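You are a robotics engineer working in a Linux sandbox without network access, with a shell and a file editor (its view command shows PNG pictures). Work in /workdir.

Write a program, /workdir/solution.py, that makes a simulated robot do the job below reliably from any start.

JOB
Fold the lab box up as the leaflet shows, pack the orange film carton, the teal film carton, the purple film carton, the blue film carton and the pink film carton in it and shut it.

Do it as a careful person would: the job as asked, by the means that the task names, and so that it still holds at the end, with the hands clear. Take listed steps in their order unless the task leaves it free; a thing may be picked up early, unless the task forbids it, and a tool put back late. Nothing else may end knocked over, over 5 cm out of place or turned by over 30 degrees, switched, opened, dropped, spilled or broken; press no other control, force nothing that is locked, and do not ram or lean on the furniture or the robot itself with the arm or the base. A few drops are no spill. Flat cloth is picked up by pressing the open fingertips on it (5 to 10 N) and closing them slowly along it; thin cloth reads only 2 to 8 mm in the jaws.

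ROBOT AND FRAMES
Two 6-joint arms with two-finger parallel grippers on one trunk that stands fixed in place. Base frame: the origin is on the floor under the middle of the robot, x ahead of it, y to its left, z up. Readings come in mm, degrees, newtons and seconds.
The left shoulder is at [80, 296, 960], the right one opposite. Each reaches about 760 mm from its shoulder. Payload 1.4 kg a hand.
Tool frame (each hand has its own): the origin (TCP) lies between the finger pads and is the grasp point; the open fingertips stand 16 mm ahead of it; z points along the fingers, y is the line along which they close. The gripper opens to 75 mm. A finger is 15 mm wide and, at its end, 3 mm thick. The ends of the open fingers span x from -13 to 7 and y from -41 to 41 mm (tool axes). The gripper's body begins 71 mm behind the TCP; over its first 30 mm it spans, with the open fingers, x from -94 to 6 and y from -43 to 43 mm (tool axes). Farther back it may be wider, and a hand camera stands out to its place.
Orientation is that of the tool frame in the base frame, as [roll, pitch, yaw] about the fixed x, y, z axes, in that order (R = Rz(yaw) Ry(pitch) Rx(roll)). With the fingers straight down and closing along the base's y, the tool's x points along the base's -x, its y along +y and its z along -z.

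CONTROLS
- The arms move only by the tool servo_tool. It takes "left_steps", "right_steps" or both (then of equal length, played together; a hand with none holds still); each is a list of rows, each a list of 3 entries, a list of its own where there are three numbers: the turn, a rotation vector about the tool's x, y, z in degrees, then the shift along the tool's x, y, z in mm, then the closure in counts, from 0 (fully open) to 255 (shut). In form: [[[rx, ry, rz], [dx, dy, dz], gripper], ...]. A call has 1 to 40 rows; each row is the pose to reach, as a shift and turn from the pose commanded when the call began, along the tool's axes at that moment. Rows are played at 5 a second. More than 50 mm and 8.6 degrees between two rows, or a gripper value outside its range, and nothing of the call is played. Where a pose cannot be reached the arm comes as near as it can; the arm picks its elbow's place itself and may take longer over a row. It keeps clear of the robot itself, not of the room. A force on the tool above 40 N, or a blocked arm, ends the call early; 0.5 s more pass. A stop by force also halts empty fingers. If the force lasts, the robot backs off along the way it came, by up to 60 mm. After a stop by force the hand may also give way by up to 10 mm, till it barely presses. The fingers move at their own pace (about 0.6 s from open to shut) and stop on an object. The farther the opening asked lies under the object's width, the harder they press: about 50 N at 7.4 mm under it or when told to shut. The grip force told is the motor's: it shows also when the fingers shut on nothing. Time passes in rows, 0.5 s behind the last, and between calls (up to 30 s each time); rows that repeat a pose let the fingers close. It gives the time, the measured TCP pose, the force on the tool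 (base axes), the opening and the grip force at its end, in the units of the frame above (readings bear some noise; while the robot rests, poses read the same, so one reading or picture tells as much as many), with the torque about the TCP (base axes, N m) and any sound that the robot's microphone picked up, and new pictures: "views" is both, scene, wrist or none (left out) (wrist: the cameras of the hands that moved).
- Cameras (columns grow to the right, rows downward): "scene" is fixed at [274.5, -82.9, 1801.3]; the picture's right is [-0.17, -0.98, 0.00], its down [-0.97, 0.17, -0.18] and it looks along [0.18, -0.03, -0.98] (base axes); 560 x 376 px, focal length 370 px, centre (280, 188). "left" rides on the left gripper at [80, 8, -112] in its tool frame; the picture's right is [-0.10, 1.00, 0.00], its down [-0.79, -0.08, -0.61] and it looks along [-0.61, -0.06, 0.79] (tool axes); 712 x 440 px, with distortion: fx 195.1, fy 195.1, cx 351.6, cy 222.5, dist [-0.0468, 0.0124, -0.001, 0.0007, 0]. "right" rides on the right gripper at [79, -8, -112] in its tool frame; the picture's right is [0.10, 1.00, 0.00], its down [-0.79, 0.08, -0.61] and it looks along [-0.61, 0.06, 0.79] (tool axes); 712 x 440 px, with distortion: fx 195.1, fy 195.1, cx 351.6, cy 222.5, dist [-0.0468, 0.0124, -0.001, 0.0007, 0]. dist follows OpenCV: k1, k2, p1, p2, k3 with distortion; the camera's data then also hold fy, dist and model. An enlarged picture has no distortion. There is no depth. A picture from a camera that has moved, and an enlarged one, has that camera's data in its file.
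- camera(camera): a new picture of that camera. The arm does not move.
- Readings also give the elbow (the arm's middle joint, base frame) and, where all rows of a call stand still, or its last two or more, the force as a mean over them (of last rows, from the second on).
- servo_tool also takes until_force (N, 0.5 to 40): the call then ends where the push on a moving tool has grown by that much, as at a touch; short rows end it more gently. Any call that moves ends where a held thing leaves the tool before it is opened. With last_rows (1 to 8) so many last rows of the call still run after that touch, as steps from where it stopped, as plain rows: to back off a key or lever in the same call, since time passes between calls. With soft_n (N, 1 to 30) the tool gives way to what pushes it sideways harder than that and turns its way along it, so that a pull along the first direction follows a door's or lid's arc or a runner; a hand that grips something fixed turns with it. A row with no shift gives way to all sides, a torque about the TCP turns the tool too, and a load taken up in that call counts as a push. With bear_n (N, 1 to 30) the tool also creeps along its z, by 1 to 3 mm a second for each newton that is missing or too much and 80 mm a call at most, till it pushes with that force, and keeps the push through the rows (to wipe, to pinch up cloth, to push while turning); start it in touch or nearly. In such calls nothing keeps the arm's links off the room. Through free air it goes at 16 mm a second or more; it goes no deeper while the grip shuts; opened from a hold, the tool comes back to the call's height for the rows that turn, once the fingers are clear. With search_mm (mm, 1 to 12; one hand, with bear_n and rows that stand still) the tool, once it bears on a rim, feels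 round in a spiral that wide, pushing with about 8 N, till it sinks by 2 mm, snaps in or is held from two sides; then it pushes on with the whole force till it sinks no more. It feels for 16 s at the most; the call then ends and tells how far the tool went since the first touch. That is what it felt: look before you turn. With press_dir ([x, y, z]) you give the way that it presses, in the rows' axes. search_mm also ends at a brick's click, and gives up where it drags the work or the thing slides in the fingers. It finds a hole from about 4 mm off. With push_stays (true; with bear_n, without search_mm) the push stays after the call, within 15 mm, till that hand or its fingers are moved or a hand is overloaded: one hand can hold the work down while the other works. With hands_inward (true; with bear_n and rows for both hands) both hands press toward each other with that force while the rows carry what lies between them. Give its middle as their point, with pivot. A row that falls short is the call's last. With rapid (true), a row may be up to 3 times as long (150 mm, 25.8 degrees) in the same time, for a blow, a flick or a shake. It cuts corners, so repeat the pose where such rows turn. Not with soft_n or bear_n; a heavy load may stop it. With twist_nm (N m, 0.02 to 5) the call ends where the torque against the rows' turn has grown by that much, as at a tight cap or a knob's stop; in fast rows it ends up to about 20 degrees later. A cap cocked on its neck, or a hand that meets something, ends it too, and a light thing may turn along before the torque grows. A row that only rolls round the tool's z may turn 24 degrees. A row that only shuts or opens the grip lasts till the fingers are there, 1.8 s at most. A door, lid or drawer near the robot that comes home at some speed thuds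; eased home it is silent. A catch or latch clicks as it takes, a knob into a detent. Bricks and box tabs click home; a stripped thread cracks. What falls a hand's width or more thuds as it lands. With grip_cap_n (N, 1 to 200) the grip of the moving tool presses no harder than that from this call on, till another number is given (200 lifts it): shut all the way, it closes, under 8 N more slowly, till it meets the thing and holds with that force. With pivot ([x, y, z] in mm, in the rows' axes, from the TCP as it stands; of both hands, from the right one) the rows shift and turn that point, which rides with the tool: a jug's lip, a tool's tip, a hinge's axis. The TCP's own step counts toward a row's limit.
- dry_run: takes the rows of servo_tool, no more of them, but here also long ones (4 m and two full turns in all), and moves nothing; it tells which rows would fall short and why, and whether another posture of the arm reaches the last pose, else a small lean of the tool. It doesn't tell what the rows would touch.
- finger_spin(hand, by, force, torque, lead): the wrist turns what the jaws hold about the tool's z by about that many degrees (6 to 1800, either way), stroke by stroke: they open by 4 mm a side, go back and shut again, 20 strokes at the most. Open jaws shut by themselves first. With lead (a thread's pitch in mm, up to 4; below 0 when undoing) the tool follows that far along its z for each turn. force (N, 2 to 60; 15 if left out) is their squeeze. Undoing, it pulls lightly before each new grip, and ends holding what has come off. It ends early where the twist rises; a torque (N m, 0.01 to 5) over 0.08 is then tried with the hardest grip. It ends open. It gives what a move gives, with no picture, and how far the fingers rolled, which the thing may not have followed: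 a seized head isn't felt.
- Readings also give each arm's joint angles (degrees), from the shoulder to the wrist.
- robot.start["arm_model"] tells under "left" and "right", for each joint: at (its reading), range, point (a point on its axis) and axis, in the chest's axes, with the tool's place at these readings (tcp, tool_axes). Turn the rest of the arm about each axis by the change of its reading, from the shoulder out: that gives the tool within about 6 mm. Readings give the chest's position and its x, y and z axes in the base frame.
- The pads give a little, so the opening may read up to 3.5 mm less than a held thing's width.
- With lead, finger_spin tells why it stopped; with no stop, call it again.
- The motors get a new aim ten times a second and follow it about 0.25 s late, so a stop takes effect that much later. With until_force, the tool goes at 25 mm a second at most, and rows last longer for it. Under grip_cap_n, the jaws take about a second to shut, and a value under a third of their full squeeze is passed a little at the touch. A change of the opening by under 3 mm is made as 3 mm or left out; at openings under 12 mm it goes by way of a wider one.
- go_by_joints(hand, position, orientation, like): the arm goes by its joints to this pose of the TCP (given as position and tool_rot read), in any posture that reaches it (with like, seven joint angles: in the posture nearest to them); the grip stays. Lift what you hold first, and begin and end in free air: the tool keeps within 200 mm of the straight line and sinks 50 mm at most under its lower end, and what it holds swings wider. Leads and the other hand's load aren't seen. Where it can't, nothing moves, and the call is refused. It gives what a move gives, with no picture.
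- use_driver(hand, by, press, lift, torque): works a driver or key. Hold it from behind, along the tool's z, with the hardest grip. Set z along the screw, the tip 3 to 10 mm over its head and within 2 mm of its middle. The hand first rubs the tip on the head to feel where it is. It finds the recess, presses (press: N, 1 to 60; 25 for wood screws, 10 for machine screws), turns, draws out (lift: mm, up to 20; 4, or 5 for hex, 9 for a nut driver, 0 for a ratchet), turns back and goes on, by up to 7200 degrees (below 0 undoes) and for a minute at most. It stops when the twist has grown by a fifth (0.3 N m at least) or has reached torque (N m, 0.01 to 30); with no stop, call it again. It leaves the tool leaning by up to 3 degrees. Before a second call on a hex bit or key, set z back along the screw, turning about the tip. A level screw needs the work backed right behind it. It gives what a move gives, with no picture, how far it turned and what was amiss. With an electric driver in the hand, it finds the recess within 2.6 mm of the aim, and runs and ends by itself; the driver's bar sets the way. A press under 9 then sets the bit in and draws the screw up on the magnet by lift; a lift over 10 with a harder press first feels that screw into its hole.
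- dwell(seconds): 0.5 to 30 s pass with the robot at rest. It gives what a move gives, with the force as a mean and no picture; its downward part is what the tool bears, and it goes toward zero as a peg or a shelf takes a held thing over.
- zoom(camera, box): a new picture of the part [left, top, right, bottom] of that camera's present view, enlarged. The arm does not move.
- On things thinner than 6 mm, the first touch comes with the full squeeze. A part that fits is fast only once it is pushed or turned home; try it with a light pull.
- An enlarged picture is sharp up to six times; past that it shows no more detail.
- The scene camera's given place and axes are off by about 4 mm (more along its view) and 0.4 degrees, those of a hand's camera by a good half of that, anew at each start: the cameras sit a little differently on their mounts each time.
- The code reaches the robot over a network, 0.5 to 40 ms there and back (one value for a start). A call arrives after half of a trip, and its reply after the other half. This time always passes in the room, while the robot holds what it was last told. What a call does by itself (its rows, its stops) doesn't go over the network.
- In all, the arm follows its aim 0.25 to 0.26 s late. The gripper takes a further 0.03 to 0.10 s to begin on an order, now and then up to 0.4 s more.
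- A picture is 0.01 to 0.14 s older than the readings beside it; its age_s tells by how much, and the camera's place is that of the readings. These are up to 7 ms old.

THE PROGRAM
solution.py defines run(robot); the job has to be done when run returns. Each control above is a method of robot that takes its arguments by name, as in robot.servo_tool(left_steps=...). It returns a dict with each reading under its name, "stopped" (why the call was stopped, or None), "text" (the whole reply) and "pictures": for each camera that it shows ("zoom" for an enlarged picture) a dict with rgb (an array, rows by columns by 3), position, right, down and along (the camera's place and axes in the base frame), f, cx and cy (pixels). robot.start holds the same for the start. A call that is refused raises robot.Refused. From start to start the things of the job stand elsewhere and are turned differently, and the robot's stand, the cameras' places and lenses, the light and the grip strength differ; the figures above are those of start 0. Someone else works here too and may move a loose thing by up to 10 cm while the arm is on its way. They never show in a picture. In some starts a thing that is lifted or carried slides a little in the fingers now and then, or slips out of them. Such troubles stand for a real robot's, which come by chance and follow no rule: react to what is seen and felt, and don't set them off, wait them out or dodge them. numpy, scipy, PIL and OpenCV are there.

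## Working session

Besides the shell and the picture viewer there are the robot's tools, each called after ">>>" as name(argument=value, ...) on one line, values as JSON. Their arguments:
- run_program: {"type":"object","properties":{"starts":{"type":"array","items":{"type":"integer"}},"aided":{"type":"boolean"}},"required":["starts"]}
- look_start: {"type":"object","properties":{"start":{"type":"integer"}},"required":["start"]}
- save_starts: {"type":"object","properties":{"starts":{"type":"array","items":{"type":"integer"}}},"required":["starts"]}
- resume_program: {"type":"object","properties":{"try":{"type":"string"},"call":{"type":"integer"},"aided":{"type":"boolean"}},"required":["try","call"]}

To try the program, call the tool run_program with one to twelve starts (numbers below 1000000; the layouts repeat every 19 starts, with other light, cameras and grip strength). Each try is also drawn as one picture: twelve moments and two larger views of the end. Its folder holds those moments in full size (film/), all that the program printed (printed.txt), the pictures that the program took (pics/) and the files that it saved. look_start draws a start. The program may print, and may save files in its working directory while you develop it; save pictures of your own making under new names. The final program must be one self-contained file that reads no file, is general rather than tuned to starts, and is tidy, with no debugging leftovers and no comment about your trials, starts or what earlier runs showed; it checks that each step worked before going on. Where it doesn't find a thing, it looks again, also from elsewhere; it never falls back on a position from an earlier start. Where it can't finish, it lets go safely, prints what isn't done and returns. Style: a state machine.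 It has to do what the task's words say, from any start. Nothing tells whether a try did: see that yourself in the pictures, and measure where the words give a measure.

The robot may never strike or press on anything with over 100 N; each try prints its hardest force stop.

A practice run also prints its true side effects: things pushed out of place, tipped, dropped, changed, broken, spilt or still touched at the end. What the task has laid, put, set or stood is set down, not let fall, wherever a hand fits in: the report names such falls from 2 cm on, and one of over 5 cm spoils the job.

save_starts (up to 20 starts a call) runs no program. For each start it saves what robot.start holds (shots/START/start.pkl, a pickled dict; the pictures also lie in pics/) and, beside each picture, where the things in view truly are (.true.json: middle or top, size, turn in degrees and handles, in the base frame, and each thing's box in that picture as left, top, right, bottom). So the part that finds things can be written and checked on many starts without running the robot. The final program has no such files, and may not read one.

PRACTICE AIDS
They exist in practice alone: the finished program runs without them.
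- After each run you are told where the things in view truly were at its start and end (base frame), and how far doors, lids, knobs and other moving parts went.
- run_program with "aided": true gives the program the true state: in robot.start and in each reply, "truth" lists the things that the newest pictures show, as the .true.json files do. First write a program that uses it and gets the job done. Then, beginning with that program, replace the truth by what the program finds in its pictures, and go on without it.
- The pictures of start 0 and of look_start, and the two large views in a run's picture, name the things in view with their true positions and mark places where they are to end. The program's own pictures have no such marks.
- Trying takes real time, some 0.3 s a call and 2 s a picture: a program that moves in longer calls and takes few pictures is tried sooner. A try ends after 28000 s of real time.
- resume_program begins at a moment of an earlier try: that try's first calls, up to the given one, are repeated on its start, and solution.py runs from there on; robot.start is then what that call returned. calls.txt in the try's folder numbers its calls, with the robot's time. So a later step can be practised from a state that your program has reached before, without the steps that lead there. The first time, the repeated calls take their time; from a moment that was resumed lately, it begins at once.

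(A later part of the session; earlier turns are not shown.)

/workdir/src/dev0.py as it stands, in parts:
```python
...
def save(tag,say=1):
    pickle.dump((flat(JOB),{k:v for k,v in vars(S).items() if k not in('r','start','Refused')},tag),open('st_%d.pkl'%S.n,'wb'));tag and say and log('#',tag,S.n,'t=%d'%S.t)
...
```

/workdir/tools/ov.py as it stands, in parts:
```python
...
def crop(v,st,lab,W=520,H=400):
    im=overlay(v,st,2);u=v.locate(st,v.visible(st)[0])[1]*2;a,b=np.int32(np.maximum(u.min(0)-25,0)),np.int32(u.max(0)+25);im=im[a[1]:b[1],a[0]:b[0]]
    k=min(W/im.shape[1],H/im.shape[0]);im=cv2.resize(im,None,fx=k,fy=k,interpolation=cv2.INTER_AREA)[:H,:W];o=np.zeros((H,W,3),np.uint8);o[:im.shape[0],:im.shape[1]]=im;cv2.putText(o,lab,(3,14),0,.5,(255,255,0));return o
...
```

```bash
cd /workdir && python3 - <<'E'
import glob,os
import numpy as np
from PIL import Image, ImageDraw
tiles=[]
for d in sorted(glob.glob('runs/156_*')):
    ps=sorted(glob.glob(d+'/pics/*.png'),key=lambda p:int(os.path.basename(p).split('_')[0]))
    r=[p for p in ps if 'right' in p][-1]
    row=[]
    for p in (r,ps[-1]):
        im=Image.open(p).convert('RGB')
        a=np.asarray(im).astype(float); a=np.clip(255*(a/np.percentile(a,99))**0.75,0,255).astype('uint8')
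        im=Image.fromarray(a).crop((190,40,490,290) if p==r else (192,20,512,286)).resize((360,300))
        ImageDraw.Draw(im).text((3,3),d[-3:]+' '+os.path.basename(p),fill=(255,255,0))
        row.append(np.asarray(im))
    tiles.append(np.hstack(row))
tiles.append(np.zeros_like(tiles[0]))
Image.fromarray(np.vstack([np.hstack(tiles[i:i+2]) for i in range(0,8,2)])).save('view/fc3.png')
E
cmp solution.py runs/156_start302/solution.py && cmp solution.py runs/155_start290/solution.py && echo identical; grep -nE '#|"""' solution.py | grep -iE 'start|trial|\brun|earlier|debug|test|practi|todo'; cat src/m_pack.py
```

```text
identical
166:SIDE_X, EAR_Y = 81.5, 73.2   # where the creases of the sides and of the ears run
807:        """How far each cell lies past the first straight edge that runs across `outward`; None without one."""
917:        """An earlier fit of the box at rest, with the arm's errors changed to agree with the box's known place."""
1445:        """Run a fingertip up the front wall. If the flap hangs over it, the lid then springs open."""
1576:        """A test of whether a hand could take a carton from a pose into the box, once that is in this state."""
1599:        to drag it. The way runs about along the carton, which would roll if it were dragged sideways."""


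# ---------------------------------------------------------------- handling the cartons

ROBOT_FRONT = np.array([(x, y, z) for x in (130, 166) for y in range(-600, 601, 10) for z in (817, 841, 865)], float)
STEEPEST_PRESS = 42   # the pitch up to which the fingertips touch with their pads
# In the box, in the order of packing: where a carton is lowered, where it is slid to, and its yaw.
PLACES = {LONG: [((-30, -15), (-44, -33), 90), ((30, -15), (44, -33), 90), ((0, -15), (0, -33), 90)],
          SHORT: [((22, 33), (32, 31), 0), ((-38, 33), (-32, 31), 0)]}


def corners_of(name, T):
    return apply(T, CUBE * CARTONS[name][0])


def hand_fits(arm, T, opening, obstacles):
    """Whether the arm reaches a pose, and the hand is clear there of the table and of these points."""
    return (arm.reaches(T) and apply(T, [(112, -24, -100), (112, 24, -100)])[:, 2].min() > TABLE + 16
            and not any_inside(hand_solids(T, opening, True), obstacles))


def tip_height(T, opening):
    """How high the lowest corner of the fingertips is over the table."""
    return apply(T, list(product((7, -8), (-opening / 2 - 2, opening / 2 + 2), TIP[2:])))[:, 2].min() - TABLE


def awkwardness(pitch, lean, along):
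    return abs(pitch) + 3 * abs(lean) + 2 * abs(along)


class Grasp:
    """A way to hold a carton: the tool's pose in the carton's frame."""

    def __init__(self, size, hand, flip, hold, gap):
        pitch, lean, along = hold
        self.kind = hand, flip, hold
        self.hand, self.opening, self.exact = hand, size[1] + gap + abs(lean) / 3, awkwardness(*hold) <= 15
        T = Aim(np.eye(4), (along, 0, 0), rot("z", flip) @ rot("x", lean) @ rot("y", -pitch), 0, (0, 0, 9)).pose
        clearance = 3 if not self.exact else size[2] - (21 if size == LONG else 18)
        self.pose = shift(0, 0, clearance - tip_height(on_table(0, 0) @ T, size[1])) @ T
        self.approach = (size[2] - clearance + 14) / -T[2, 2]
        self.cost = awkwardness(*hold) + 3 * (24 - gap)


HOLDS = [(pitch, lean, along)
         for pitch, lean, along in product((0, 15, 28, 38, -15, -25), (0, 9, -9, 17, -17), (0, 16, -16))
         if awkwardness(pitch, lean, along) <= 55]
GRASPS = {size: sorted((Grasp(size, *choice) for choice in product(HANDS, (0, 180), HOLDS, (24, 12))),
                       key=lambda grasp: grasp.cost)
          for size in (LONG, SHORT)}


class Packer:
    # The left hand's places, yaws and pitches for looking over the table, and for looking behind things.
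    SURVEY = (((340, 100, 1000), 0, 8), ((400, 190, 980), 0, 25), ((420, 60, 930), 0, 25))
    SIDEWAYS = (((300, 220, 935), 70, 0), ((480, 60, 935), 70, 12),
                ((520, 200, 935), 70, 12), ((520, 200, 935), -70, 12))

    def __init__(self, rig, sight):
        self.rig, self.sight = rig, sight
        self.cartons, self.table = {}, None
        self.packed = {}   # for each carton in the box, its entry of PLACES
        self.load = None   # the hand, the carton in it and the carton's pose in the tool's frame
        self.lost, self.handled, self.misses = set(CARTONS), [], []

    def camera_view(self, hand):
        arm = self.rig.arms[hand]
        return self.rig.picture(hand), arm.pose @ arm.mount

    def survey_aims(self, hand, stations=SURVEY):
        return [Aim(np.eye(4), np.multiply(place, (1, SIDE[hand], 1)), tilt(hand, 0, *turn), WIDEST)
                for place, *turn in stations]

    def take_turn(self, hand):
        self.rig.rest(other_hand(hand), self.clear_height())

    def clear_height(self):
        return max(edge_points(self.sight.state)[:, 2].max() - TABLE + 35, 90)

    def search(self, views=()):
        """Find the lost cartons: in these views, else by looking over the table, else from the sides as well."""
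        views = list(views)
        for stations in ((), self.SURVEY, self.SIDEWAYS):
            for hand in HANDS if self.lost and stations else ():
                self.take_turn(hand)
                for aim in self.survey_aims(hand, stations):
                    self.rig.travel(hand, aim, self.clear_height())
                    views.append(self.camera_view(hand))
            for name in [name for name in CARTONS if name in self.lost]:
                in_place = name in self.packed and any(shows_top(*view, name, self.cartons[name]) for view in views)
                T = self.cartons[name] if in_place else find_carton(views, name)
                if T is not None:
                    if name in self.packed and distance(T, self.cartons[name]) > 20:
                        del self.packed[name]
                    self.cartons[name] = T
                    self.lost.remove(name)
        if self.lost:
            raise Trouble(f"the {min(self.lost)} carton is not to be seen")

    def obstacles(self, name, state=None):
        """Points on all that a hand must not touch while it works on this carton, with the box in that state."""
        state = self.sight.state if state is None else state
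        lid = apply(panel_places(state)[PANEL_NAMES.index("lid")],
                    list(product(range(-60, 61, 20), range(-250, -100, 20), [CARD])))
        return np.vstack([ROBOT_FRONT, self.table.obstacles, edge_points(state)[::2], lid,
                          *[apply(T, TOP * CARTONS[other][0]) for other, T in self.cartons.items() if other != name]])

    def grasps(self, name):
        """All but those that have missed this carton too often."""
        return [grasp for grasp in GRASPS[CARTONS[name][0]] if self.misses.count((name, grasp.kind)) < 3]

    def fits(self, grasp, T, obstacles, opening=None):
        tool = T @ grasp.pose
        return all(hand_fits(self.rig.arms[grasp.hand], U, opening or grasp.opening, obstacles)
                   for U in (tool, shift(0, 0, 30) @ tool, tool @ shift(0, 0, -grasp.approach)))

    def free_spots(self, name, barred, near):
        """Poses on the bare table, outside the barred cells and off the other cartons; the nearest first."""
        others = footprint([corners_of(other, T) for other, T in self.cartons.items() if other != name])
        free, spots = np.uint8(self.table.free & ~barred & ~widened(others, 14)), []
        for yaw in range(-90, 90, 15):
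            shape = footprint([corners_of(name, pose(rot("z", yaw)))], np.full(2, -12 * CELL), (25, 25))
            room = cv2.erode(free, np.uint8(shape))[::3, ::3] > 0
            spots += [(x, y, yaw) for x, y, _ in GRID[::3, ::3][room]]
        return [on_table(*spot) for spot in sorted(spots, key=near)]

    def handy(self, name, open_box):
        """A test of whether a hand could take a carton from a pose into the box, once that is in this state."""
        size, obstacles = CARTONS[name][0], self.obstacles(name, open_box)
        inside = on_table(*open_box[PLACE]) @ pose(rot("z", PLACES[size][0][2]))
        grasps = [grasp for grasp in GRASPS[size] if grasp.exact and grasp.cost < 20
                  and self.rig.arms[grasp.hand].reaches(inside @ grasp.pose)]
        return lambda T: any(self.fits(grasp, T, obstacles) for grasp in grasps)

    def plan_move(self, name, barred, open_box):
        """A grasp, and a free spot that is handy for packing."""
        size, T, obstacles = CARTONS[name][0], self.cartons[name], self.obstacles(name)
        handy = self.handy(name, open_box)
        for grasp in islice((grasp for grasp in self.grasps(name) if self.fits(grasp, T, obstacles)), 8):
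            x, y, _ = arm_base(grasp.hand)
            spots = self.free_spots(name, barred | (GRID[..., 1] * SIDE[grasp.hand] < -150),
                                    lambda spot: np.hypot(spot[0] - x, spot[1] - y)
                                    + 0.5 * np.hypot(*(spot[:2] - T[:2, 3])))
            for spot in spots[:400]:
                if self.fits(grasp, spot, obstacles, size[1] + 12) and handy(spot):
                    return grasp, spot
        return None

    def plan_drag(self, name):
        """For a carton that no grasp reaches: a hand, its pose with the fingertips on the carton's top, and a way
        to drag it. The way runs about along the carton, which would roll if it were dragged sideways."""
        size, T, obstacles = CARTONS[name][0], self.cartons[name], self.obstacles(name)

        def graspable(way):
            return any(self.fits(grasp, shift(*way) @ T, obstacles) for grasp in GRASPS[size])

        if graspable(np.zeros(3)):
            return None
        hand = "left" if T[1, 3] > 0 else "right"
        ahead = unit((T[:3, 3] - arm_base(hand)) * (1, 1, 0))
        yaws = np.degrees(np.arctan2(ahead[1], ahead[0])) + np.array([0, 12, -12, 25, -25, 40, -40])
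        turns = [rot("z", yaw) @ rot("y", -pitch)
                 for pitch, yaw in product((20, 32, 38, STEEPEST_PRESS, 45, 47.5, 50), yaws)
                 if pitch <= STEEPEST_PRESS or abs(wrap(yaw - yaw_of(T), 180)) < 72 - size[1]]
        ways = [T[:3, :3] @ rot("z", aside) @ (length, 0, 0) for aside in (0, 17, -17, 35, -35)
                for length in (100, 70, 45, -45, -70, -100)]
        ways = [way for way in sorted(ways, key=ahead.dot) if self.table.top[footprint([[T[:3, 3] + way]])].any()]
        for way, turn in product([*filter(graspable, ways), *[way for way in ways if way @ ahead < -20]], turns):
            tool = Aim(np.eye(4), apply(T, (0, 0, size[2])), turn, 0, TIP_EDGE).pose
            steps = [shift(*way * s) for s in np.linspace(0, 1, 5)]
            if (all(hand_fits(self.rig.arms[hand], step @ tool, 0, obstacles) for step in steps)
                    and not any_inside(np.array([solid(corners_of(name, step @ T), 3) for step in steps[1:]]),
                                       obstacles - (0, 0, 10))):
                return hand, tool, way
        return None

    def next_place(self, name):
        return next(place for place in PLACES[CARTONS[name][0]] if place not in self.packed.values())

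    def place_in_box(self, name):
        *places, yaw = self.packed.get(name) or self.next_place(name)
        return [self.sight.box @ pose(rot("z", yaw), (*place, CARD)) for place in places]

    def plan_packing(self, name):
        """A grasp that also fits into the box, and the half turn that the carton is to get there."""
        size, obstacles, places = CARTONS[name][0], self.obstacles(name), self.place_in_box(name)
        for grasp, turn in product(self.grasps(name), (pose(), pose(rot("z", 180)))):
            if (grasp.exact and self.fits(grasp, self.cartons[name], obstacles)
                    and self.fits(grasp, shift(0, 0, 25) @ places[0] @ turn, obstacles, size[1])
                    and all(self.rig.arms[grasp.hand].reaches(place @ turn @ grasp.pose, 5) for place in places)):
                return grasp, turn
        return None

    def settle(self, hand, T, opening):
        """Move to a pose, and make up for what the readings then show to be missing."""
        arm, missing = self.rig.arms[hand], np.zeros(3)
        for _ in range(3):
            self.rig.move(hand, Aim.of(shift(*missing) @ T, opening), pace=10)
            error = apply(T, TIP) - apply(arm.pose, TIP)
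            if np.linalg.norm(error[:2]) < 1.5:
                break
            missing += 0.8 * error
        return shift(missing[0], missing[1], 0)

    def look_closely(self, hand, name):
        """Measure a carton under the hand anew, and note which others have been moved. Returns whether it was seen."""
        view, found = self.camera_view(hand), False
        for other, known in self.cartons.items():
            like, T = max((sighting for sighting in sightings(*view, other) if distance(sighting[1], known) < 130),
                          key=lambda sighting: sighting[0], default=(0, known))
            if like > 0.4 if other == name else like > 0.7 and distance(T, known) > 25 and other not in self.packed:
                self.cartons[other] = T if T[:3, 0] @ known[:3, 0] > 0 else T @ pose(rot("z", 180))
                found |= other == name
        return found

    def approach(self, hand, name, tool, opening):
        """Bring a hand near its pose at a carton and look, if need be also from the sides of that place.
        Returns whether the carton still lies about as it did."""
        planned, arm, height = self.cartons[name], self.rig.arms[hand], self.clear_height()
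        near = arm.raised(tool @ shift(0, 0, -50), 70)
        self.handled.append(name)
        self.take_turn(hand)
        for T in (near, *[arm.raised(near @ shift(x, y, 0), height) for x, y in ((-50, 0), (0, 55), (0, -55))]):
            self.rig.travel(hand, Aim.of(T, opening if T is near else WIDEST), height)
            if self.look_closely(hand, name):
                break
        else:
            self.lost.add(name)
            return False
        if T is not near:
            self.rig.travel(hand, Aim.of(near, opening), height)
        return distance(self.cartons[name], planned) < 12 and abs(yaw_of(inverse(planned) @ self.cartons[name])) < 12

    def pull(self, name, hand, tool, way):
        """Drag a carton under shut fingertips. If they slant too much to take it along, they pinch its top instead."""
        def on(s, up, press=0, pull=0, opening=0):
            return Aim.of(shift(*way * s + (0, 0, up)) @ tool, opening, TIP_EDGE, pull * unit(way) - (0, 0, press))

        planned, rig = self.cartons[name], self.rig
        if not self.approach(hand, name, tool, WIDEST):
            return
        tool = shift(*(self.cartons[name] - planned)[:3, 3]) @ tool
        tool = self.settle(hand, on(0, 15).pose, 0) @ tool
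        self.lost.add(name)
        rig.move(hand, on(0, -3), on(0, -3, 2), pace=4)
        if -tool[2, 2] > np.cos(np.radians(STEEPEST_PRESS + 1)):
            rig.move(hand, on(0, -3, 4), on(0.1, -3, 4, 2), on(1, -3, 4, 2), on(1, 0), on(1, 20), pace=4)
        else:
            top = tip_height(rig.arms[hand].pose, 0) - CARTONS[name][0][2]
            rig.move(hand, on(0, top + 8), *[on(0, top + 8, opening=WIDEST)] * 4,
                     on(0, top - 15, opening=WIDEST), pace=4)
            rig.set_jaws(hand, 0, rows=10, grip_cap_n=8)
            with suppress(Trouble):
                rig.move(hand, on(1, top - 12), pace=4)
            rig.set_jaws(hand, WIDEST, grip_cap_n=200)
        self.lost.remove(name)
        self.cartons[name] = shift(*way) @ self.cartons[name]
        self.approach(hand, name, on(1, 0).pose, WIDEST)

    def pick(self, name, grasp):
        """Take a carton up. Returns False if it no longer lies as planned."""
        hand, arm = grasp.hand, self.rig.arms[grasp.hand]
        self.misses.append((name, grasp.kind))
        if not self.approach(hand, name, self.cartons[name] @ grasp.pose, grasp.opening):
            return False
        tool = self.cartons[name] @ grasp.pose
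        tool = self.settle(hand, tool @ shift(0, 0, -grasp.approach), grasp.opening) @ tool
        self.rig.move(hand, *[Aim.of(shift(0, 0, -down) @ tool, grasp.opening)
                              for down in (0, *[tip_height(tool, grasp.opening) + 12] * 2)], pace=6)
        table = tip_height(arm.pose, grasp.opening) + 1   # where the readings put the table under the fingertips
        if table > 14:
            return False
        self.rig.move(hand, Aim.of(shift(0, 0, table) @ tool, grasp.opening), pace=4)
        self.rig.set_jaws(hand, 0, rows=8, grip_cap_n=8)
        width = CARTONS[name][0][1]
        if not width - 5 < arm.opening < width + 9:
            self.rig.set_jaws(hand, grasp.opening, grip_cap_n=200)
            return False
        held = inverse(shift(0, 0, arm.pose[2, 3] - arm.aim.pose[2, 3]) @ grasp.pose)
        self.load, self.misses = (hand, name, held), []
        self.rig.move(hand, Aim.of(shift(0, 0, 30) @ arm.aim.pose, 0), Aim.of(arm.raised(arm.aim.pose, 70), 0), pace=10)
        self.in_hand(hand, name, held)
        return True

    def in_hand(self, hand, name, held):
        """Measure how far a carton has slid across the fingers, or out of them."""
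        arm, picture = self.rig.arms[hand], self.rig.picture(hand)
        if arm.opening < 15:
            raise Trouble(f"the {name} carton slipped out")
        for _, shapes in colour_patches(picture, name)[-1:]:
            like, (slid, sunk) = fit_carton(picture, arm.mount, name, shapes, lambda p: held @ shift(p[0], 0, -p[1]),
                                            [(0.1, 0.1), (0.1, 15)])
            if like > 0.55 and sunk > -8:
                return held @ shift(slid, 0, 3 - sunk if sunk > 11 else 0)
        return held

    def put(self, hand, name, held, lowered, final):
        """Lower a held carton, slide it to its final pose and let go. Returns False if it comes down on something."""
        arm, tool = self.rig.arms[hand], inverse(held)
        lead = self.settle(hand, shift(0, 0, 52 if lowered is not final else 30) @ lowered @ tool, 0)
        self.rig.move(hand, Aim.of(lead @ shift(0, 0, 4) @ lowered @ tool, 0), pace=6)
        if arm.pose[2, 3] - arm.aim.pose[2, 3] > 10:
            return False
        self.rig.move(hand, *[Aim.of(lead @ shift(0, 0, up) @ final @ tool, 0) for up in (3, -4, -4)], pace=4)
        self.load, self.cartons[name] = None, final
        self.rig.set_jaws(hand, arm.opening + 7, grip_cap_n=200)
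        self.rig.move(hand, Aim.of(shift(0, 0, 35) @ arm.aim.pose, arm.aim.opening), pace=7)
        return True

    def lay_down(self, spot):
        hand, name, held = self.load
        self.rig.travel(hand, Aim.of(self.rig.arms[hand].raised(spot @ inverse(held), 70), 0), self.clear_height())
        if not self.put(hand, name, self.in_hand(hand, name, held), spot, spot):
            raise Trouble(f"the {name} carton came down on something")

    def unload(self):
        """After trouble: lay a carton that is still held back where it lay, or note that it is lost."""
        if self.load:
            hand, name, _ = self.load
            arm = self.rig.arms[hand]
            self.lost.add(name)
            try:
                self.rig.set_jaws(hand, 0, rows=8)
                if arm.opening > 20:
                    self.lay_down(self.cartons[name])
            finally:
                self.load = None

    def move(self, name, barred, open_box):
        """Try to lay a carton where it is handy, off the barred cells. Returns False if there is no way to."""
        plan = self.plan_move(name, barred, open_box)
        if plan and self.pick(name, plan[0]):
            self.lay_down(plan[1])
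        return bool(plan)

    def pack(self, name):
        """Try to pack a carton. Returns False if there is no way to."""
        plan = self.plan_packing(name)
        if plan and self.pick(name, plan[0]):
            self.lay_in(plan[1])
        return bool(plan)

    def drag(self, name):
        """Try to drag a carton nearer. Returns False if there is no way to, or no need."""
        plan = self.plan_drag(name)
        if plan:
            self.pull(name, *plan)
        return bool(plan)

    def lay_in(self, turn):
        hand, name, held = self.load
        for frontward in (0, 5, 9):
            over = self.rig.arms[hand].raised(self.place_in_box(name)[0] @ turn @ inverse(held), 90)
            self.rig.travel(hand, Aim.of(over, 0), self.clear_height())
            self.sight.look(hand)
            held, (lowered, final) = self.in_hand(hand, name, held), self.place_in_box(name)
            if self.put(hand, name, held, shift(0, frontward, 0) @ lowered @ turn, final @ turn):
                self.packed[name] = self.next_place(name)
                return self.check_box(hand)
        raise Trouble(f"the {name} carton does not go in")

    def check_box(self, hand):
        """Look into the box. A carton that is not seen in its place there is to be sought."""
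        self.rig.move(hand, Aim.of(self.rig.arms[hand].raised(self.rig.arms[hand].aim.pose, 100), WIDEST))
        view = self.sight.look(hand, pushed=(-5, 0, 5, 10))
        for name in list(self.packed) if view else ():
            self.cartons[name] = self.place_in_box(name)[1]
            if not shows_top(view.picture, view.camera(self.sight.state), name, self.cartons[name]):
                self.lost.add(name)
```

View /workdir/view/fc3.png

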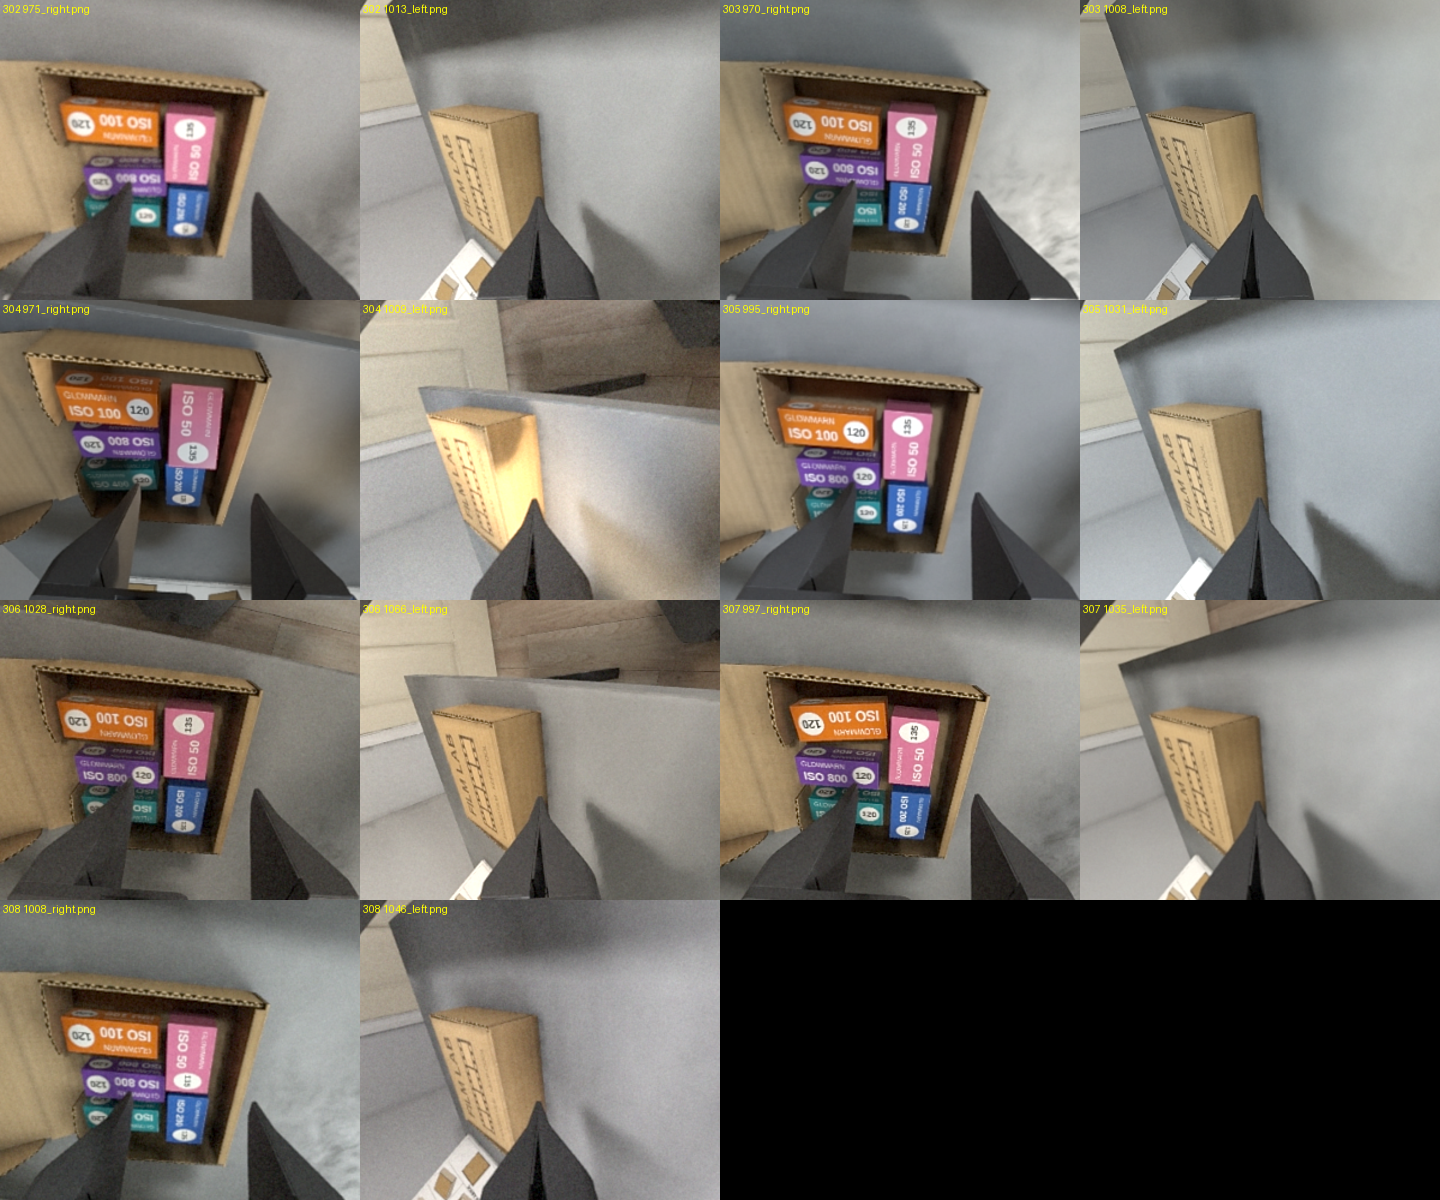

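```bash
cd /workdir && python3 - <<'E'
import glob,os,json
for d in sorted(glob.glob('runs/15[56]_*')):
    ps=sorted(glob.glob(d+'/pics/*.png'),key=lambda p:int(os.path.basename(p).split('_')[0]))
    hi=[]
    for p in ps:
        j=json.load(open(p[:-4]+'.json'))
        if j['position'][2]>1060 and 'scene' not in p: hi.append(os.path.basename(p)[:-4])
    print(d[-3:],len(ps),hi)
E
cat runs/155_start291/pics/1002_right.json; echo; sed -n 1,400p runs/155_start291/calls.txt | awk '{print $4}' | sort | uniq -c; awk 'NF>4' runs/15[56]_*/calls.txt | head
```

```text
290 149 ['000_left', '000_right', '006_left', '034_left', '044_right', '072_right']
291 154 ['000_left', '000_right', '006_left', '034_left', '044_right', '072_right', '101_left', '104_left', '114_right', '117_right']
292 149 ['000_left', '000_right', '006_left', '034_left', '044_right', '072_right']
293 163 ['000_left', '000_right', '006_left', '034_left', '044_right', '072_right', '875_left', '878_left', '886_right', '889_right', '921_left', '924_left', '932_right', '935_right', '968_left', '971_left', '979_right', '982_right']
294 146 ['000_left', '000_right', '006_left', '034_left', '044_right', '072_right']
295 159 ['000_left', '000_right', '006_left', '034_left', '044_right', '072_right']
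296 170 ['000_left', '000_right', '006_left', '034_left', '044_right', '072_right', '256_left', '259_left', '268_right', '271_right', '1046_left', '1049_left', '1057_right', '1060_right']
297 146 ['000_left', '000_right', '006_left', '034_left', '044_right', '072_right']
298 152 ['000_left', '000_right', '006_left', '034_left', '044_right', '073_right', '150_left', '153_left', '162_right', '166_right']
299 141 ['000_left', '000_right', '006_left', '034_left', '044_right', '072_right']
300 145 ['000_left', '000_right', '006_left', '034_left', '044_right', '072_right']
301 141 ['000_left', '000_right', '006_left', '034_left', '044_right', '072_right']
302 150 ['000_left', '000_right', '006_left', '034_left', '044_right', '072_right', '935_left', '938_left', '946_right', '949_right']
303 146 ['000_left', '000_right', '006_left', '034_left', '044_right', '072_right']
304 148 ['000_left', '000_right', '006_left', '034_left', '044_right', '072_right']
305 149 ['000_left', '000_right', '006_left', '034_left', '044_right', '072_right']
306 160 ['000_left', '000_right', '006_left', '034_left', '044_right', '072_right', '206_left', '209_left', '218_right', '221_right']
307 148 ['000_left', '000_right', '006_left', '034_left', '044_right', '072_right']
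308 149 ['000_left', '000_right', '006_left', '034_left', '044_right', '072_right']
{"position": [228.3, 57.7, 968.3], "right": [-0.1322, 0.9912, 0.0078], "down": [0.7492, 0.0948, 0.6555], "along": [0.6491, 0.0925, -0.7551], "f": 195.1, "cx": 351.6, "cy": 222.5, "fy": 195.1, "dist": [-0.0468, 0.0124, -0.001, 0.0007, 0], "model": "radial", "age_s": 0.027}
     58 camera
     17 dwell
     95 go_by_joints
    224 servo_tool
      6 zoom
```

```bash
cd /workdir && python3 - <<'E'
import glob,os
import numpy as np
from PIL import Image, ImageDraw
ev=[(291,101),(293,875),(293,921),(293,968),(296,256),(296,1046),(298,150),(302,935),(306,206)]
rows=[]
for s,n in ev:
    d=glob.glob(f'runs/15[56]_start{s}')[0]
    num=lambda p:int(os.path.basename(p).split('_')[0])
    ps=sorted(glob.glob(d+'/pics/*.png'),key=num)
    i=[num(p) for p in ps].index(n)
    row=[]
    for p in ps[i-3:i+1]+[ps[i+6]]:
        im=Image.open(p).convert('RGB')
        a=np.asarray(im).astype(float); a=np.clip(255*(a/np.percentile(a,99))**0.75,0,255).astype('uint8')
        im=Image.fromarray(a).resize((712,440)).crop((110,20,602,300)).resize((340,194))
        ImageDraw.Draw(im).text((3,3),f'{s} '+os.path.basename(p),fill=(255,0,0))
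        row.append(np.asarray(im))
    rows.append(np.hstack(row))
Image.fromarray(np.vstack(rows[:5])).save('view/sl1.png');Image.fromarray(np.vstack(rows[5:])).save('view/sl2.png')
E
```

```text
(no output)
```

View /workdir/view/sl1.png

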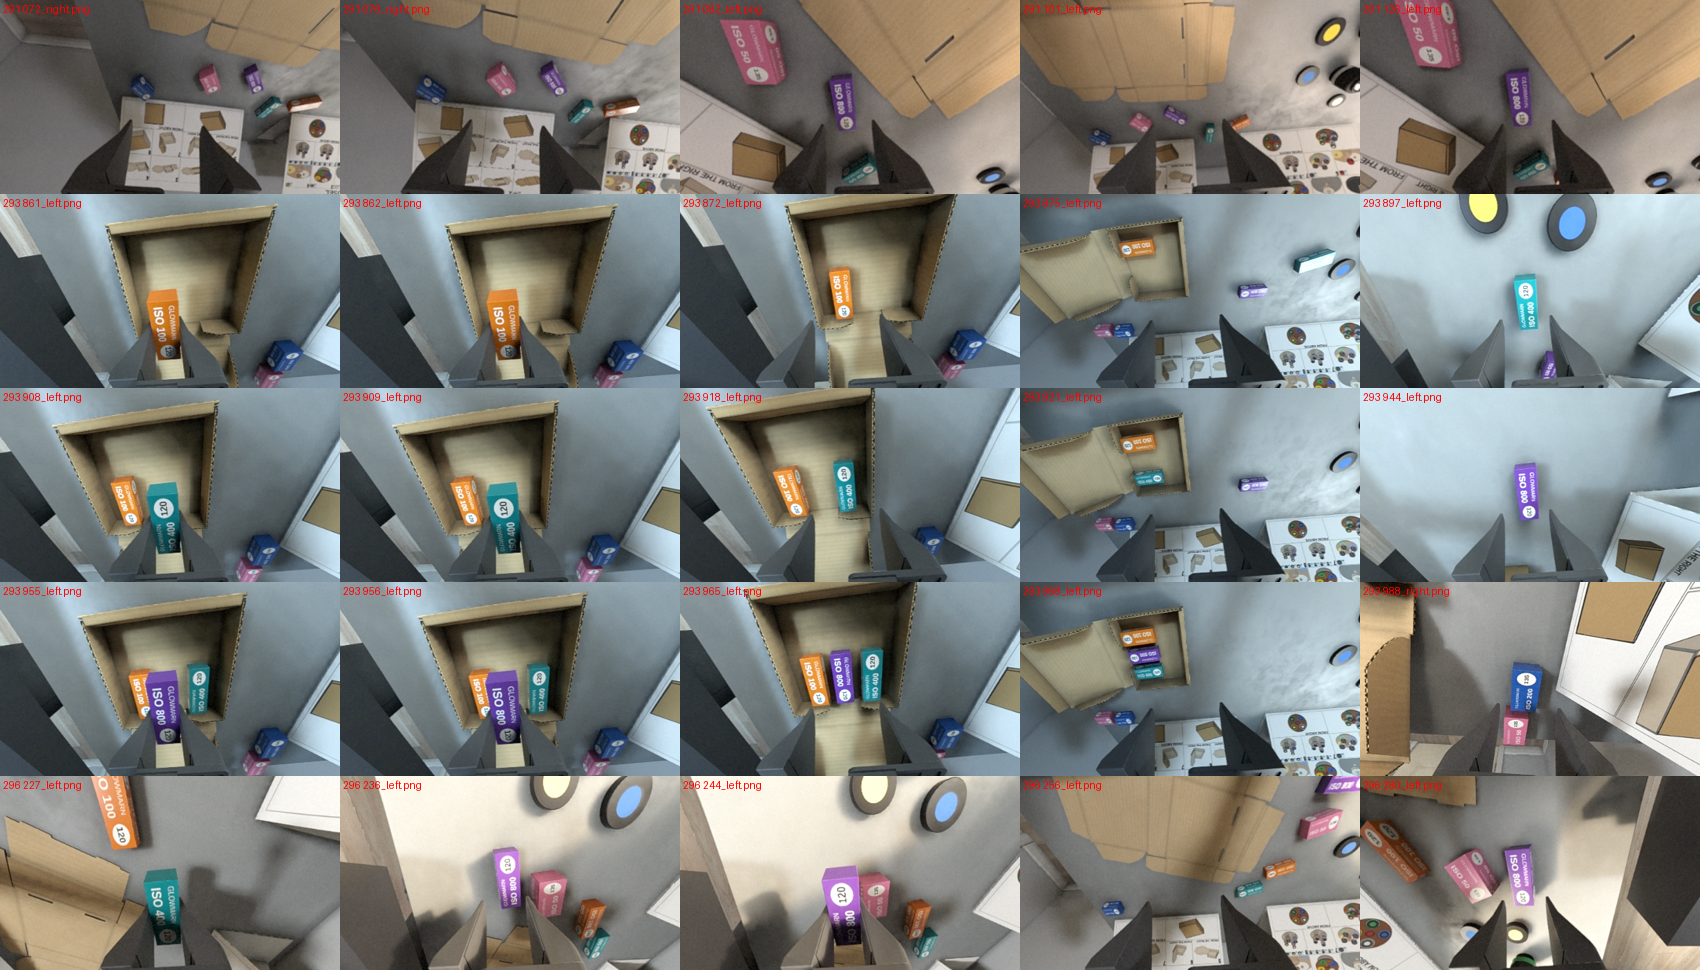

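View /workdir/view/sl2.png

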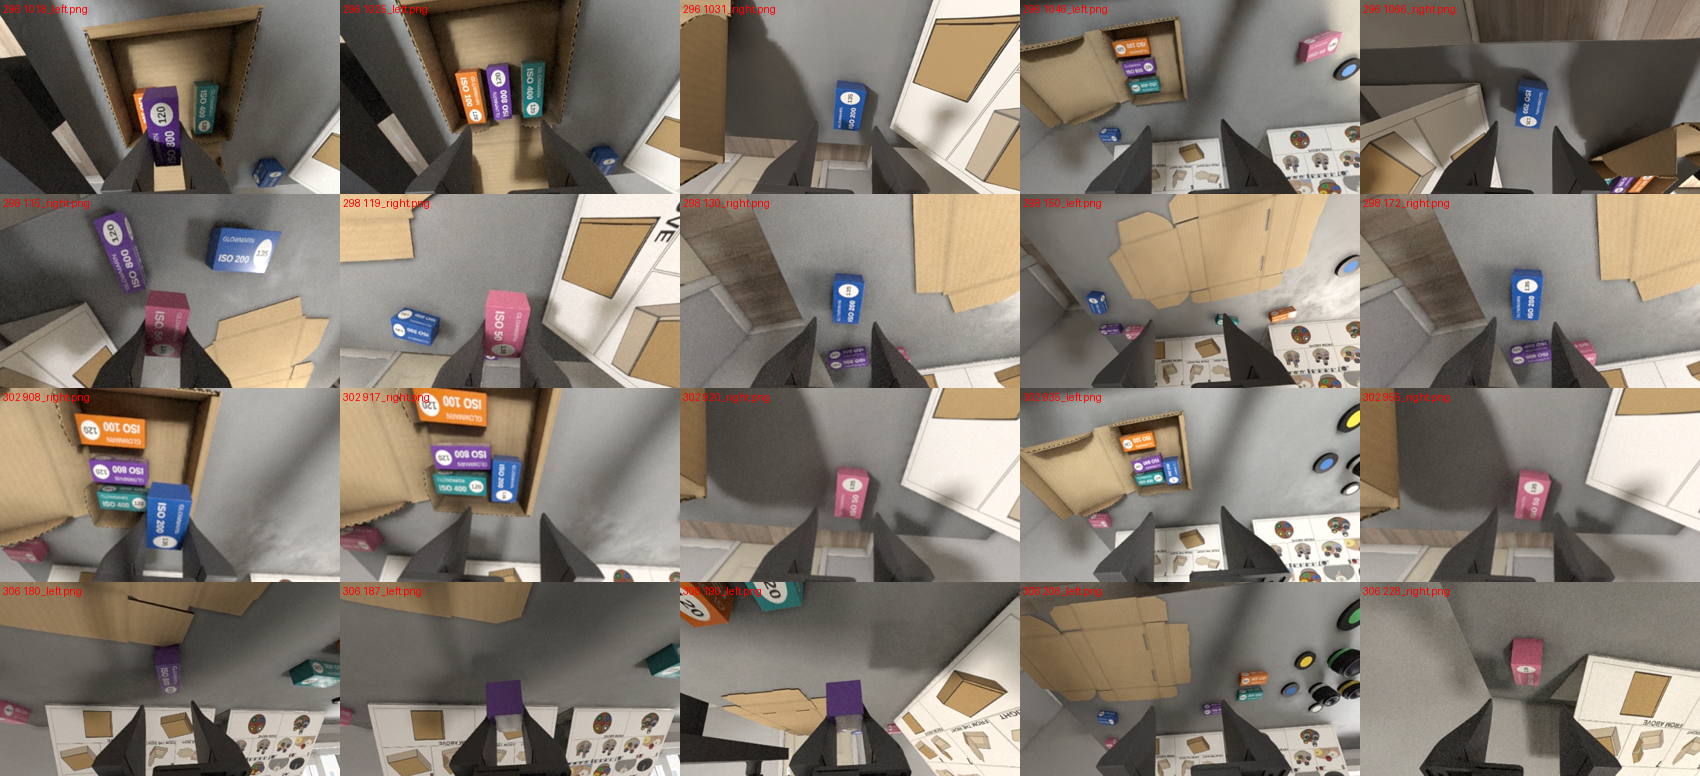

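```bash
cd /workdir && for x in "156_start306 170 202" "155_start296 226 250" "155_start291 76 98" "155_start298 122 146" "156_start302 890 910"; do set -- $x; echo "== $1"; sed -n "$2,$3p" runs/$1/calls.txt | awk '{printf "%s:%s:%s ", $1,$2,substr($4,1,3)}'; echo; done; sed -n 1,96p src/h_cartons.py; sed -n '/def call/,/def picture/p' src/f_motion.py
```

```text
== 156_start306
170:274.1:go_ 171:275.4:ser 172:276.5:ser 173:277.2:go_ 174:280.2:ser 175:280.9:go_ 176:280.9:cam 177:283.5:ser 178:284.2:go_ 179:284.2:cam 180:286.3:ser 181:287.1:go_ 182:287.1:cam 183:290.2:ser 184:291.0:go_ 185:294.1:ser 186:294.8:go_ 187:294.8:cam 188:297.4:ser 189:298.1:go_ 190:298.1:cam 191:300.3:ser 192:301.0:go_ 193:301.0:cam 194:306.1:ser 195:306.9:go_ 196:306.9:cam 197:308.6:ser 198:309.3:ser 199:310.1:ser 200:311.8:ser 201:319.1:ser 202:320.8:ser 
== 155_start296
226:327.9:cam 227:330.0:ser 228:330.7:go_ 229:330.7:cam 230:333.9:ser 231:334.6:go_ 232:337.5:ser 233:338.2:go_ 234:338.2:cam 235:340.8:ser 236:341.5:go_ 237:341.5:cam 238:343.6:ser 239:344.3:go_ 240:344.3:cam 241:347.8:ser 242:348.5:go_ 243:352.1:ser 244:352.8:go_ 245:352.9:cam 246:354.5:ser 247:355.2:ser 248:355.9:ser 249:358.6:ser 250:359.9:ser 
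== 155_start291
76:110.8:ser 77:115.8:ser 78:116.5:go_ 79:117.8:ser 80:119.0:ser 81:119.7:go_ 82:122.6:ser 83:123.4:go_ 84:123.4:cam 85:125.9:ser 86:126.7:go_ 87:126.7:cam 88:128.8:ser 89:129.6:go_ 90:129.6:cam 91:132.7:ser 92:133.4:go_ 93:136.6:ser 94:137.3:go_ 95:137.3:cam 96:139.9:ser 97:140.6:go_ 98:140.6:cam 
== 155_start298
122:181.9:ser 123:182.6:go_ 124:185.6:ser 125:186.3:go_ 126:186.3:cam 127:188.8:ser 128:189.6:go_ 129:189.6:cam 130:191.7:ser 131:192.4:go_ 132:192.5:cam 133:195.6:ser 134:196.3:go_ 135:199.3:ser 136:200.0:go_ 137:200.0:cam 138:202.6:ser 139:203.3:go_ 140:203.3:cam 141:205.4:ser 142:206.2:go_ 143:206.2:cam 144:208.8:ser 145:209.6:go_ 146:209.6:cam 
== 156_start302
890:2013.8:cam 891:2014.9:ser 892:2015.6:ser 893:2016.5:ser 894:2019.4:ser 895:2021.5:ser 896:2023.8:ser 897:2025.5:ser 898:2025.5:cam 899:2032.5:ser 900:2033.2:go_ 901:2033.2:cam 902:2033.3:cam 903:2034.3:ser 904:2036.4:ser 905:2037.9:ser 906:2039.2:ser 907:2040.8:ser 908:2041.7:ser 909:2041.7:cam 910:2046.8:ser 


# ---------------------------------------------------------------- finding the cartons

LONG, SHORT = (75.0, 28.0, 28.0), (58.0, 37.0, 37.0)
# name: size, hue, tolerance of the hue, least saturation
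CARTONS = {"orange": (LONG, 17, 10, 0.5), "teal": (LONG, 180, 22, 0.3), "purple": (LONG, 272, 26, 0.28),
           "blue": (SHORT, 222, 14, 0.42), "pink": (SHORT, 336, 22, 0.29)}
CUBE = np.array([(x, y, z) for x in (-0.5, 0.5) for y in (-0.5, 0.5) for z in (0, 1)])
TOP = np.array(list(product(np.linspace(-0.5, 0.5, 13), np.linspace(-0.5, 0.5, 6), [1])))
COMPASS = np.array([rot("z", angle)[:2, 0] for angle in range(0, 360, 10)])


def colour_mask(picture, name, leniency=1):
    _, hue, tolerance, saturation = CARTONS[name]
    hsv = cv2.cvtColor(cv2.GaussianBlur(picture.rgb, (0, 0), 0.8), cv2.COLOR_RGB2HSV)
    return np.uint8((np.abs(wrap(hsv[..., 0] - hue)) < tolerance * leniency) & (hsv[..., 1] > saturation / leniency)
                    & (hsv[..., 1] * hsv[..., 2] > 5 / leniency))


def shows_top(picture, camera, name, T):
    """Whether a picture has a carton's colour where its top would be at T."""
    return sample(colour_mask(picture, name),
                  picture.project(apply(inverse(camera) @ T, TOP * CARTONS[name][0]))).mean() > 0.25


def outlines(mask):
    """The outlines of the largest patches, the smallest first."""
    mask = cv2.morphologyEx(cv2.morphologyEx(mask, cv2.MORPH_CLOSE, np.ones((3, 3))), cv2.MORPH_OPEN, np.ones((3, 3)))
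    contours = sorted(cv2.findContours(mask, cv2.RETR_EXTERNAL, cv2.CHAIN_APPROX_NONE)[0], key=cv2.contourArea)
    return [contour[:, 0] for contour in contours[-3:] if cv2.contourArea(contour) > 50]


def colour_patches(picture, name):
    """For the largest patches of a carton's colour: the middle, and shapes, each of which tells how far the patch
    reaches all round the compass. As a carton tints the shadows beside it and pales in glare, the first shape is
    followed by some without the patch's dull parts and one with the pale parts next to it."""
    mask, patches = colour_mask(picture, name), []
    chroma = np.ptp(cv2.GaussianBlur(picture.rgb, (0, 0), 0.8), axis=2)
    pale = outlines(colour_mask(picture, name, 1.6))
    for outline in outlines(mask):
        patch = cv2.fillPoly(np.zeros_like(mask), [outline], 1) & mask
        cores = [outlines(patch & (chroma > share * np.percentile(chroma[patch > 0], 90))) for share in (0.25, 0.4)]
        around = [part for part in pale if cv2.pointPolygonTest(part, outline[0].tolist(), False) >= 0]
        plain, *others = [(np.vstack(parts) @ COMPASS.T).max(0) + 0.8 for parts in ([outline], *cores, around) if parts]
        patches.append((outline.mean(0), [plain] + [shape for shape in others if np.abs(shape - plain).max() > 2]))
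    return patches


def overhang(picture, camera, name, T, reaches):
    """By how many pixels a carton at T would stand out beyond a patch."""
    corners = picture.project(apply(inverse(camera) @ T, CUBE * CARTONS[name][0]))
    return (corners @ COMPASS.T).max(0) - reaches


def likeness(excess, reaches):
    """From 0 to 1. A carton may be partly hidden or in glare, but it cannot be smaller than its patch."""
    tolerance = 0.8 + 0.05 * reaches.mean()
    return np.exp(-(excess / tolerance) ** 2).mean() * np.exp(-(min(excess.min(), 0) / (3 * tolerance)) ** 2)


def fit_carton(picture, camera, name, shapes, placed, guesses, stiffness=0.0):
    """Likeness and numbers of the best pose placed(numbers). The stiffness draws the numbers to zero."""
    def fit_to(reaches):
        def misfit(numbers):
            excess = overhang(picture, camera, name, placed(numbers), reaches)
            return np.r_[np.where(excess < 0, excess, np.sqrt(np.log1p(excess ** 2))), numbers * stiffness]

        best = min((least_squares(misfit, guess, max_nfev=25, ftol=1e-3) for guess in guesses),
                   key=lambda fit: fit.cost).x
        return likeness(overhang(picture, camera, name, placed(best), reaches), reaches), best

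    plain = fit_to(shapes[0])
    others = map(fit_to, shapes[1:] if plain[0] < 0.75 else ())
    return max((fit for fit in others if fit[0] > max(plain[0] + 0.15, 0.55)), key=lambda fit: fit[0], default=plain)


def sightings(picture, camera, name):
    """Likeness and pose for each patch, taken as that carton on the table. The camera's height may be a little off."""
    found = []
    for middle, shapes in colour_patches(picture, name):
        ray = camera[:3, :3] @ picture.rays(middle)[0]
        way = (TABLE + CARTONS[name][0][2] / 2 - camera[2, 3]) / min(ray[2], -0.01)
        x, y, _ = camera[:3, 3] + way * ray
        if way < 650:
            like, numbers = fit_carton(picture, camera, name, shapes, lambda p: shift(0, 0, p[3]) @ on_table(*p[:3]),
                                       [(x, y, yaw, 0.1) for yaw in range(-80, 90, 30)], (0, 0, 0, 0.3))
            found.append((like, on_table(*numbers[:3])))
    return found


def find_carton(views, name):
    """The pose on which several (picture, camera) agree best, or None."""
    found = [sighting for picture, camera in views for sighting in sightings(picture, camera, name)]
    support = [like + sum(other ** 2 for other, U in found if distance(T, U) < 12) for like, T in found]
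    return found[np.argmax(support)][1] if max(support, default=0) > 0.9 else None
    def call(self, control, **arguments):
        try:
            reply = getattr(self.robot, control)(**arguments)
        except self.robot.Refused as refusal:
            raise Trouble(f"{control} was refused: {refusal}")
        if "left_position" in reply:
            self.clicks += sum(line.count("click") for line in reply["text"].splitlines() if line.startswith("heard"))
            for arm in self.arms.values():
                arm.read(reply)
        return reply

    def jump(self, hand, T):
        """Go through free air by the joints. This also sets the commanded pose, which drifts, anew."""
        angles = Rotation.from_matrix(T[:3, :3]).as_euler("xyz", degrees=True)
        reply = self.call("go_by_joints", hand=hand, position=T[:3, 3].tolist(), orientation=angles.tolist())
        self.arms[hand].forget_command()
        if reply["stopped"]:
            raise Trouble(reply["stopped"])
        self.arms[hand].command = T

    def travel(self, hand, aim, height=90):
        """Rise to a height over the table, swing across and come down on an aim in free air."""
        arm = self.arms[hand]
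        start, end = (arm.raised(a.pose, height) for a in (arm.aim, aim))
        first, last = (joints_for(hand, T, arm.error)[0] for T in (start, end))
        count = int(np.linalg.norm(last - first) / 6) + 2
        swing = [forward(hand, q, arm.error) for q in np.linspace(first, last, count)]
        if arm.aim.force.any():
            self.move(hand, Aim.of(arm.aim.pose, arm.aim.opening))
        self.move(hand, Aim.of(start, arm.aim.opening), *[Aim.of(T, aim.opening) for T in swing[1:]], aim, pace=30)
        self.jump(hand, arm.command)
        arm.aim = aim

    def rest(self, hand, height=90):
        aim = Aim(np.eye(4), (320, 300 * SIDE[hand], TABLE + 190), np.eye(3), 40)
        if not np.allclose(aim.pose, self.arms[hand].aim.pose, atol=0.5):
            self.travel(hand, aim, height)

    def set_jaws(self, hand, opening, rows=4, **options):
        aim = self.arms[hand].aim
        self.move(hand, *[Aim.of(aim.pose, opening, aim.at, aim.force)] * rows, **options)

    def move(self, hand, *aims, pace=25, **options):
        self.move_together({hand: aims}, pace, **options)

    def persist(self, hand, aims, pace=4, **options):
        """A panel that snaps away from a finger stops both arms; then both take their work up again."""
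        other = other_hand(hand)
        paths, again = {hand: aims}, {hand: aims[-1:] * 4, other: [self.arms[other].aim] * 4}
        for tries_left in range(5, -1, -1):
            try:
                return self.move_together(paths, pace, **options)
            except Trouble as trouble:
                if not tries_left or paths is again and "left the tool" not in str(trouble):
                    raise
                paths, pace = again, 4

    def move_together(self, paths, pace=25, **options):
        """Lead hands through equally many aims, by at most `pace` mm a row."""
        dense, last = {hand: [] for hand in paths}, {hand: self.arms[hand].aim for hand in paths}
        for aims in zip(*paths.values()):
            count = max(aim.rows_from(last[hand], pace) for hand, aim in zip(paths, aims))
            for hand, aim in zip(paths, aims):
                dense[hand] += [aim.part_from(last[hand], (k + 1) / count) for k in range(count)]
                last[hand] = aim
        poses = {hand: [self.arms[hand].command, *self.arms[hand].commands(dense[hand])] for hand in paths}
        rows = []
        for k, aims in enumerate(zip(*dense.values())):
            steps = [inverse(p[k]) @ p[k + 1] for p in poses.values()]
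            count = 1 + int(max(max(np.linalg.norm(D[:3, 3]) / 48, np.linalg.norm(turn_of(D[:3, :3])) / 8.4)
                                for D in steps))
            rows += [{hand: (blend(poses[hand][k], poses[hand][k + 1], (i + 1) / count), aim)
                      for hand, aim in zip(paths, aims)} for i in range(count)]
        for first in range(0, len(rows), 40):
            self.play(rows[first:first + 40], options)

    def play(self, rows, options):
        steps = {}
        for hand in rows[0]:
            origin = inverse(self.arms[hand].command)
            steps[hand + "_steps"] = [
                [turn_of((origin @ T)[:3, :3]).tolist(), (origin @ T)[:3, 3].tolist(),
                 int(np.clip(round(255 * (1 - aim.opening / WIDEST)), 0, 255))]
                for T, aim in (row[hand] for row in rows)]
        reply = self.call("servo_tool", **steps, **options)
        for hand, (T, aim) in rows[-1].items():
            self.arms[hand].command, self.arms[hand].aim = T, aim
        if reply["stopped"]:
            for arm in self.arms.values():
                arm.forget_command()
            raise Trouble(reply["stopped"])
        for hand, (T, aim) in rows[-1].items():
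            if f"{hand} hand out of reach" in reply["text"]:
                self.arms[hand].forget_command()
                if distance(self.arms[hand].pose, aim.pose) > 20:
                    raise Trouble("a pose was out of reach")

    def wait(self, seconds):
        self.call("dwell", seconds=seconds)

    def picture(self, camera):
```

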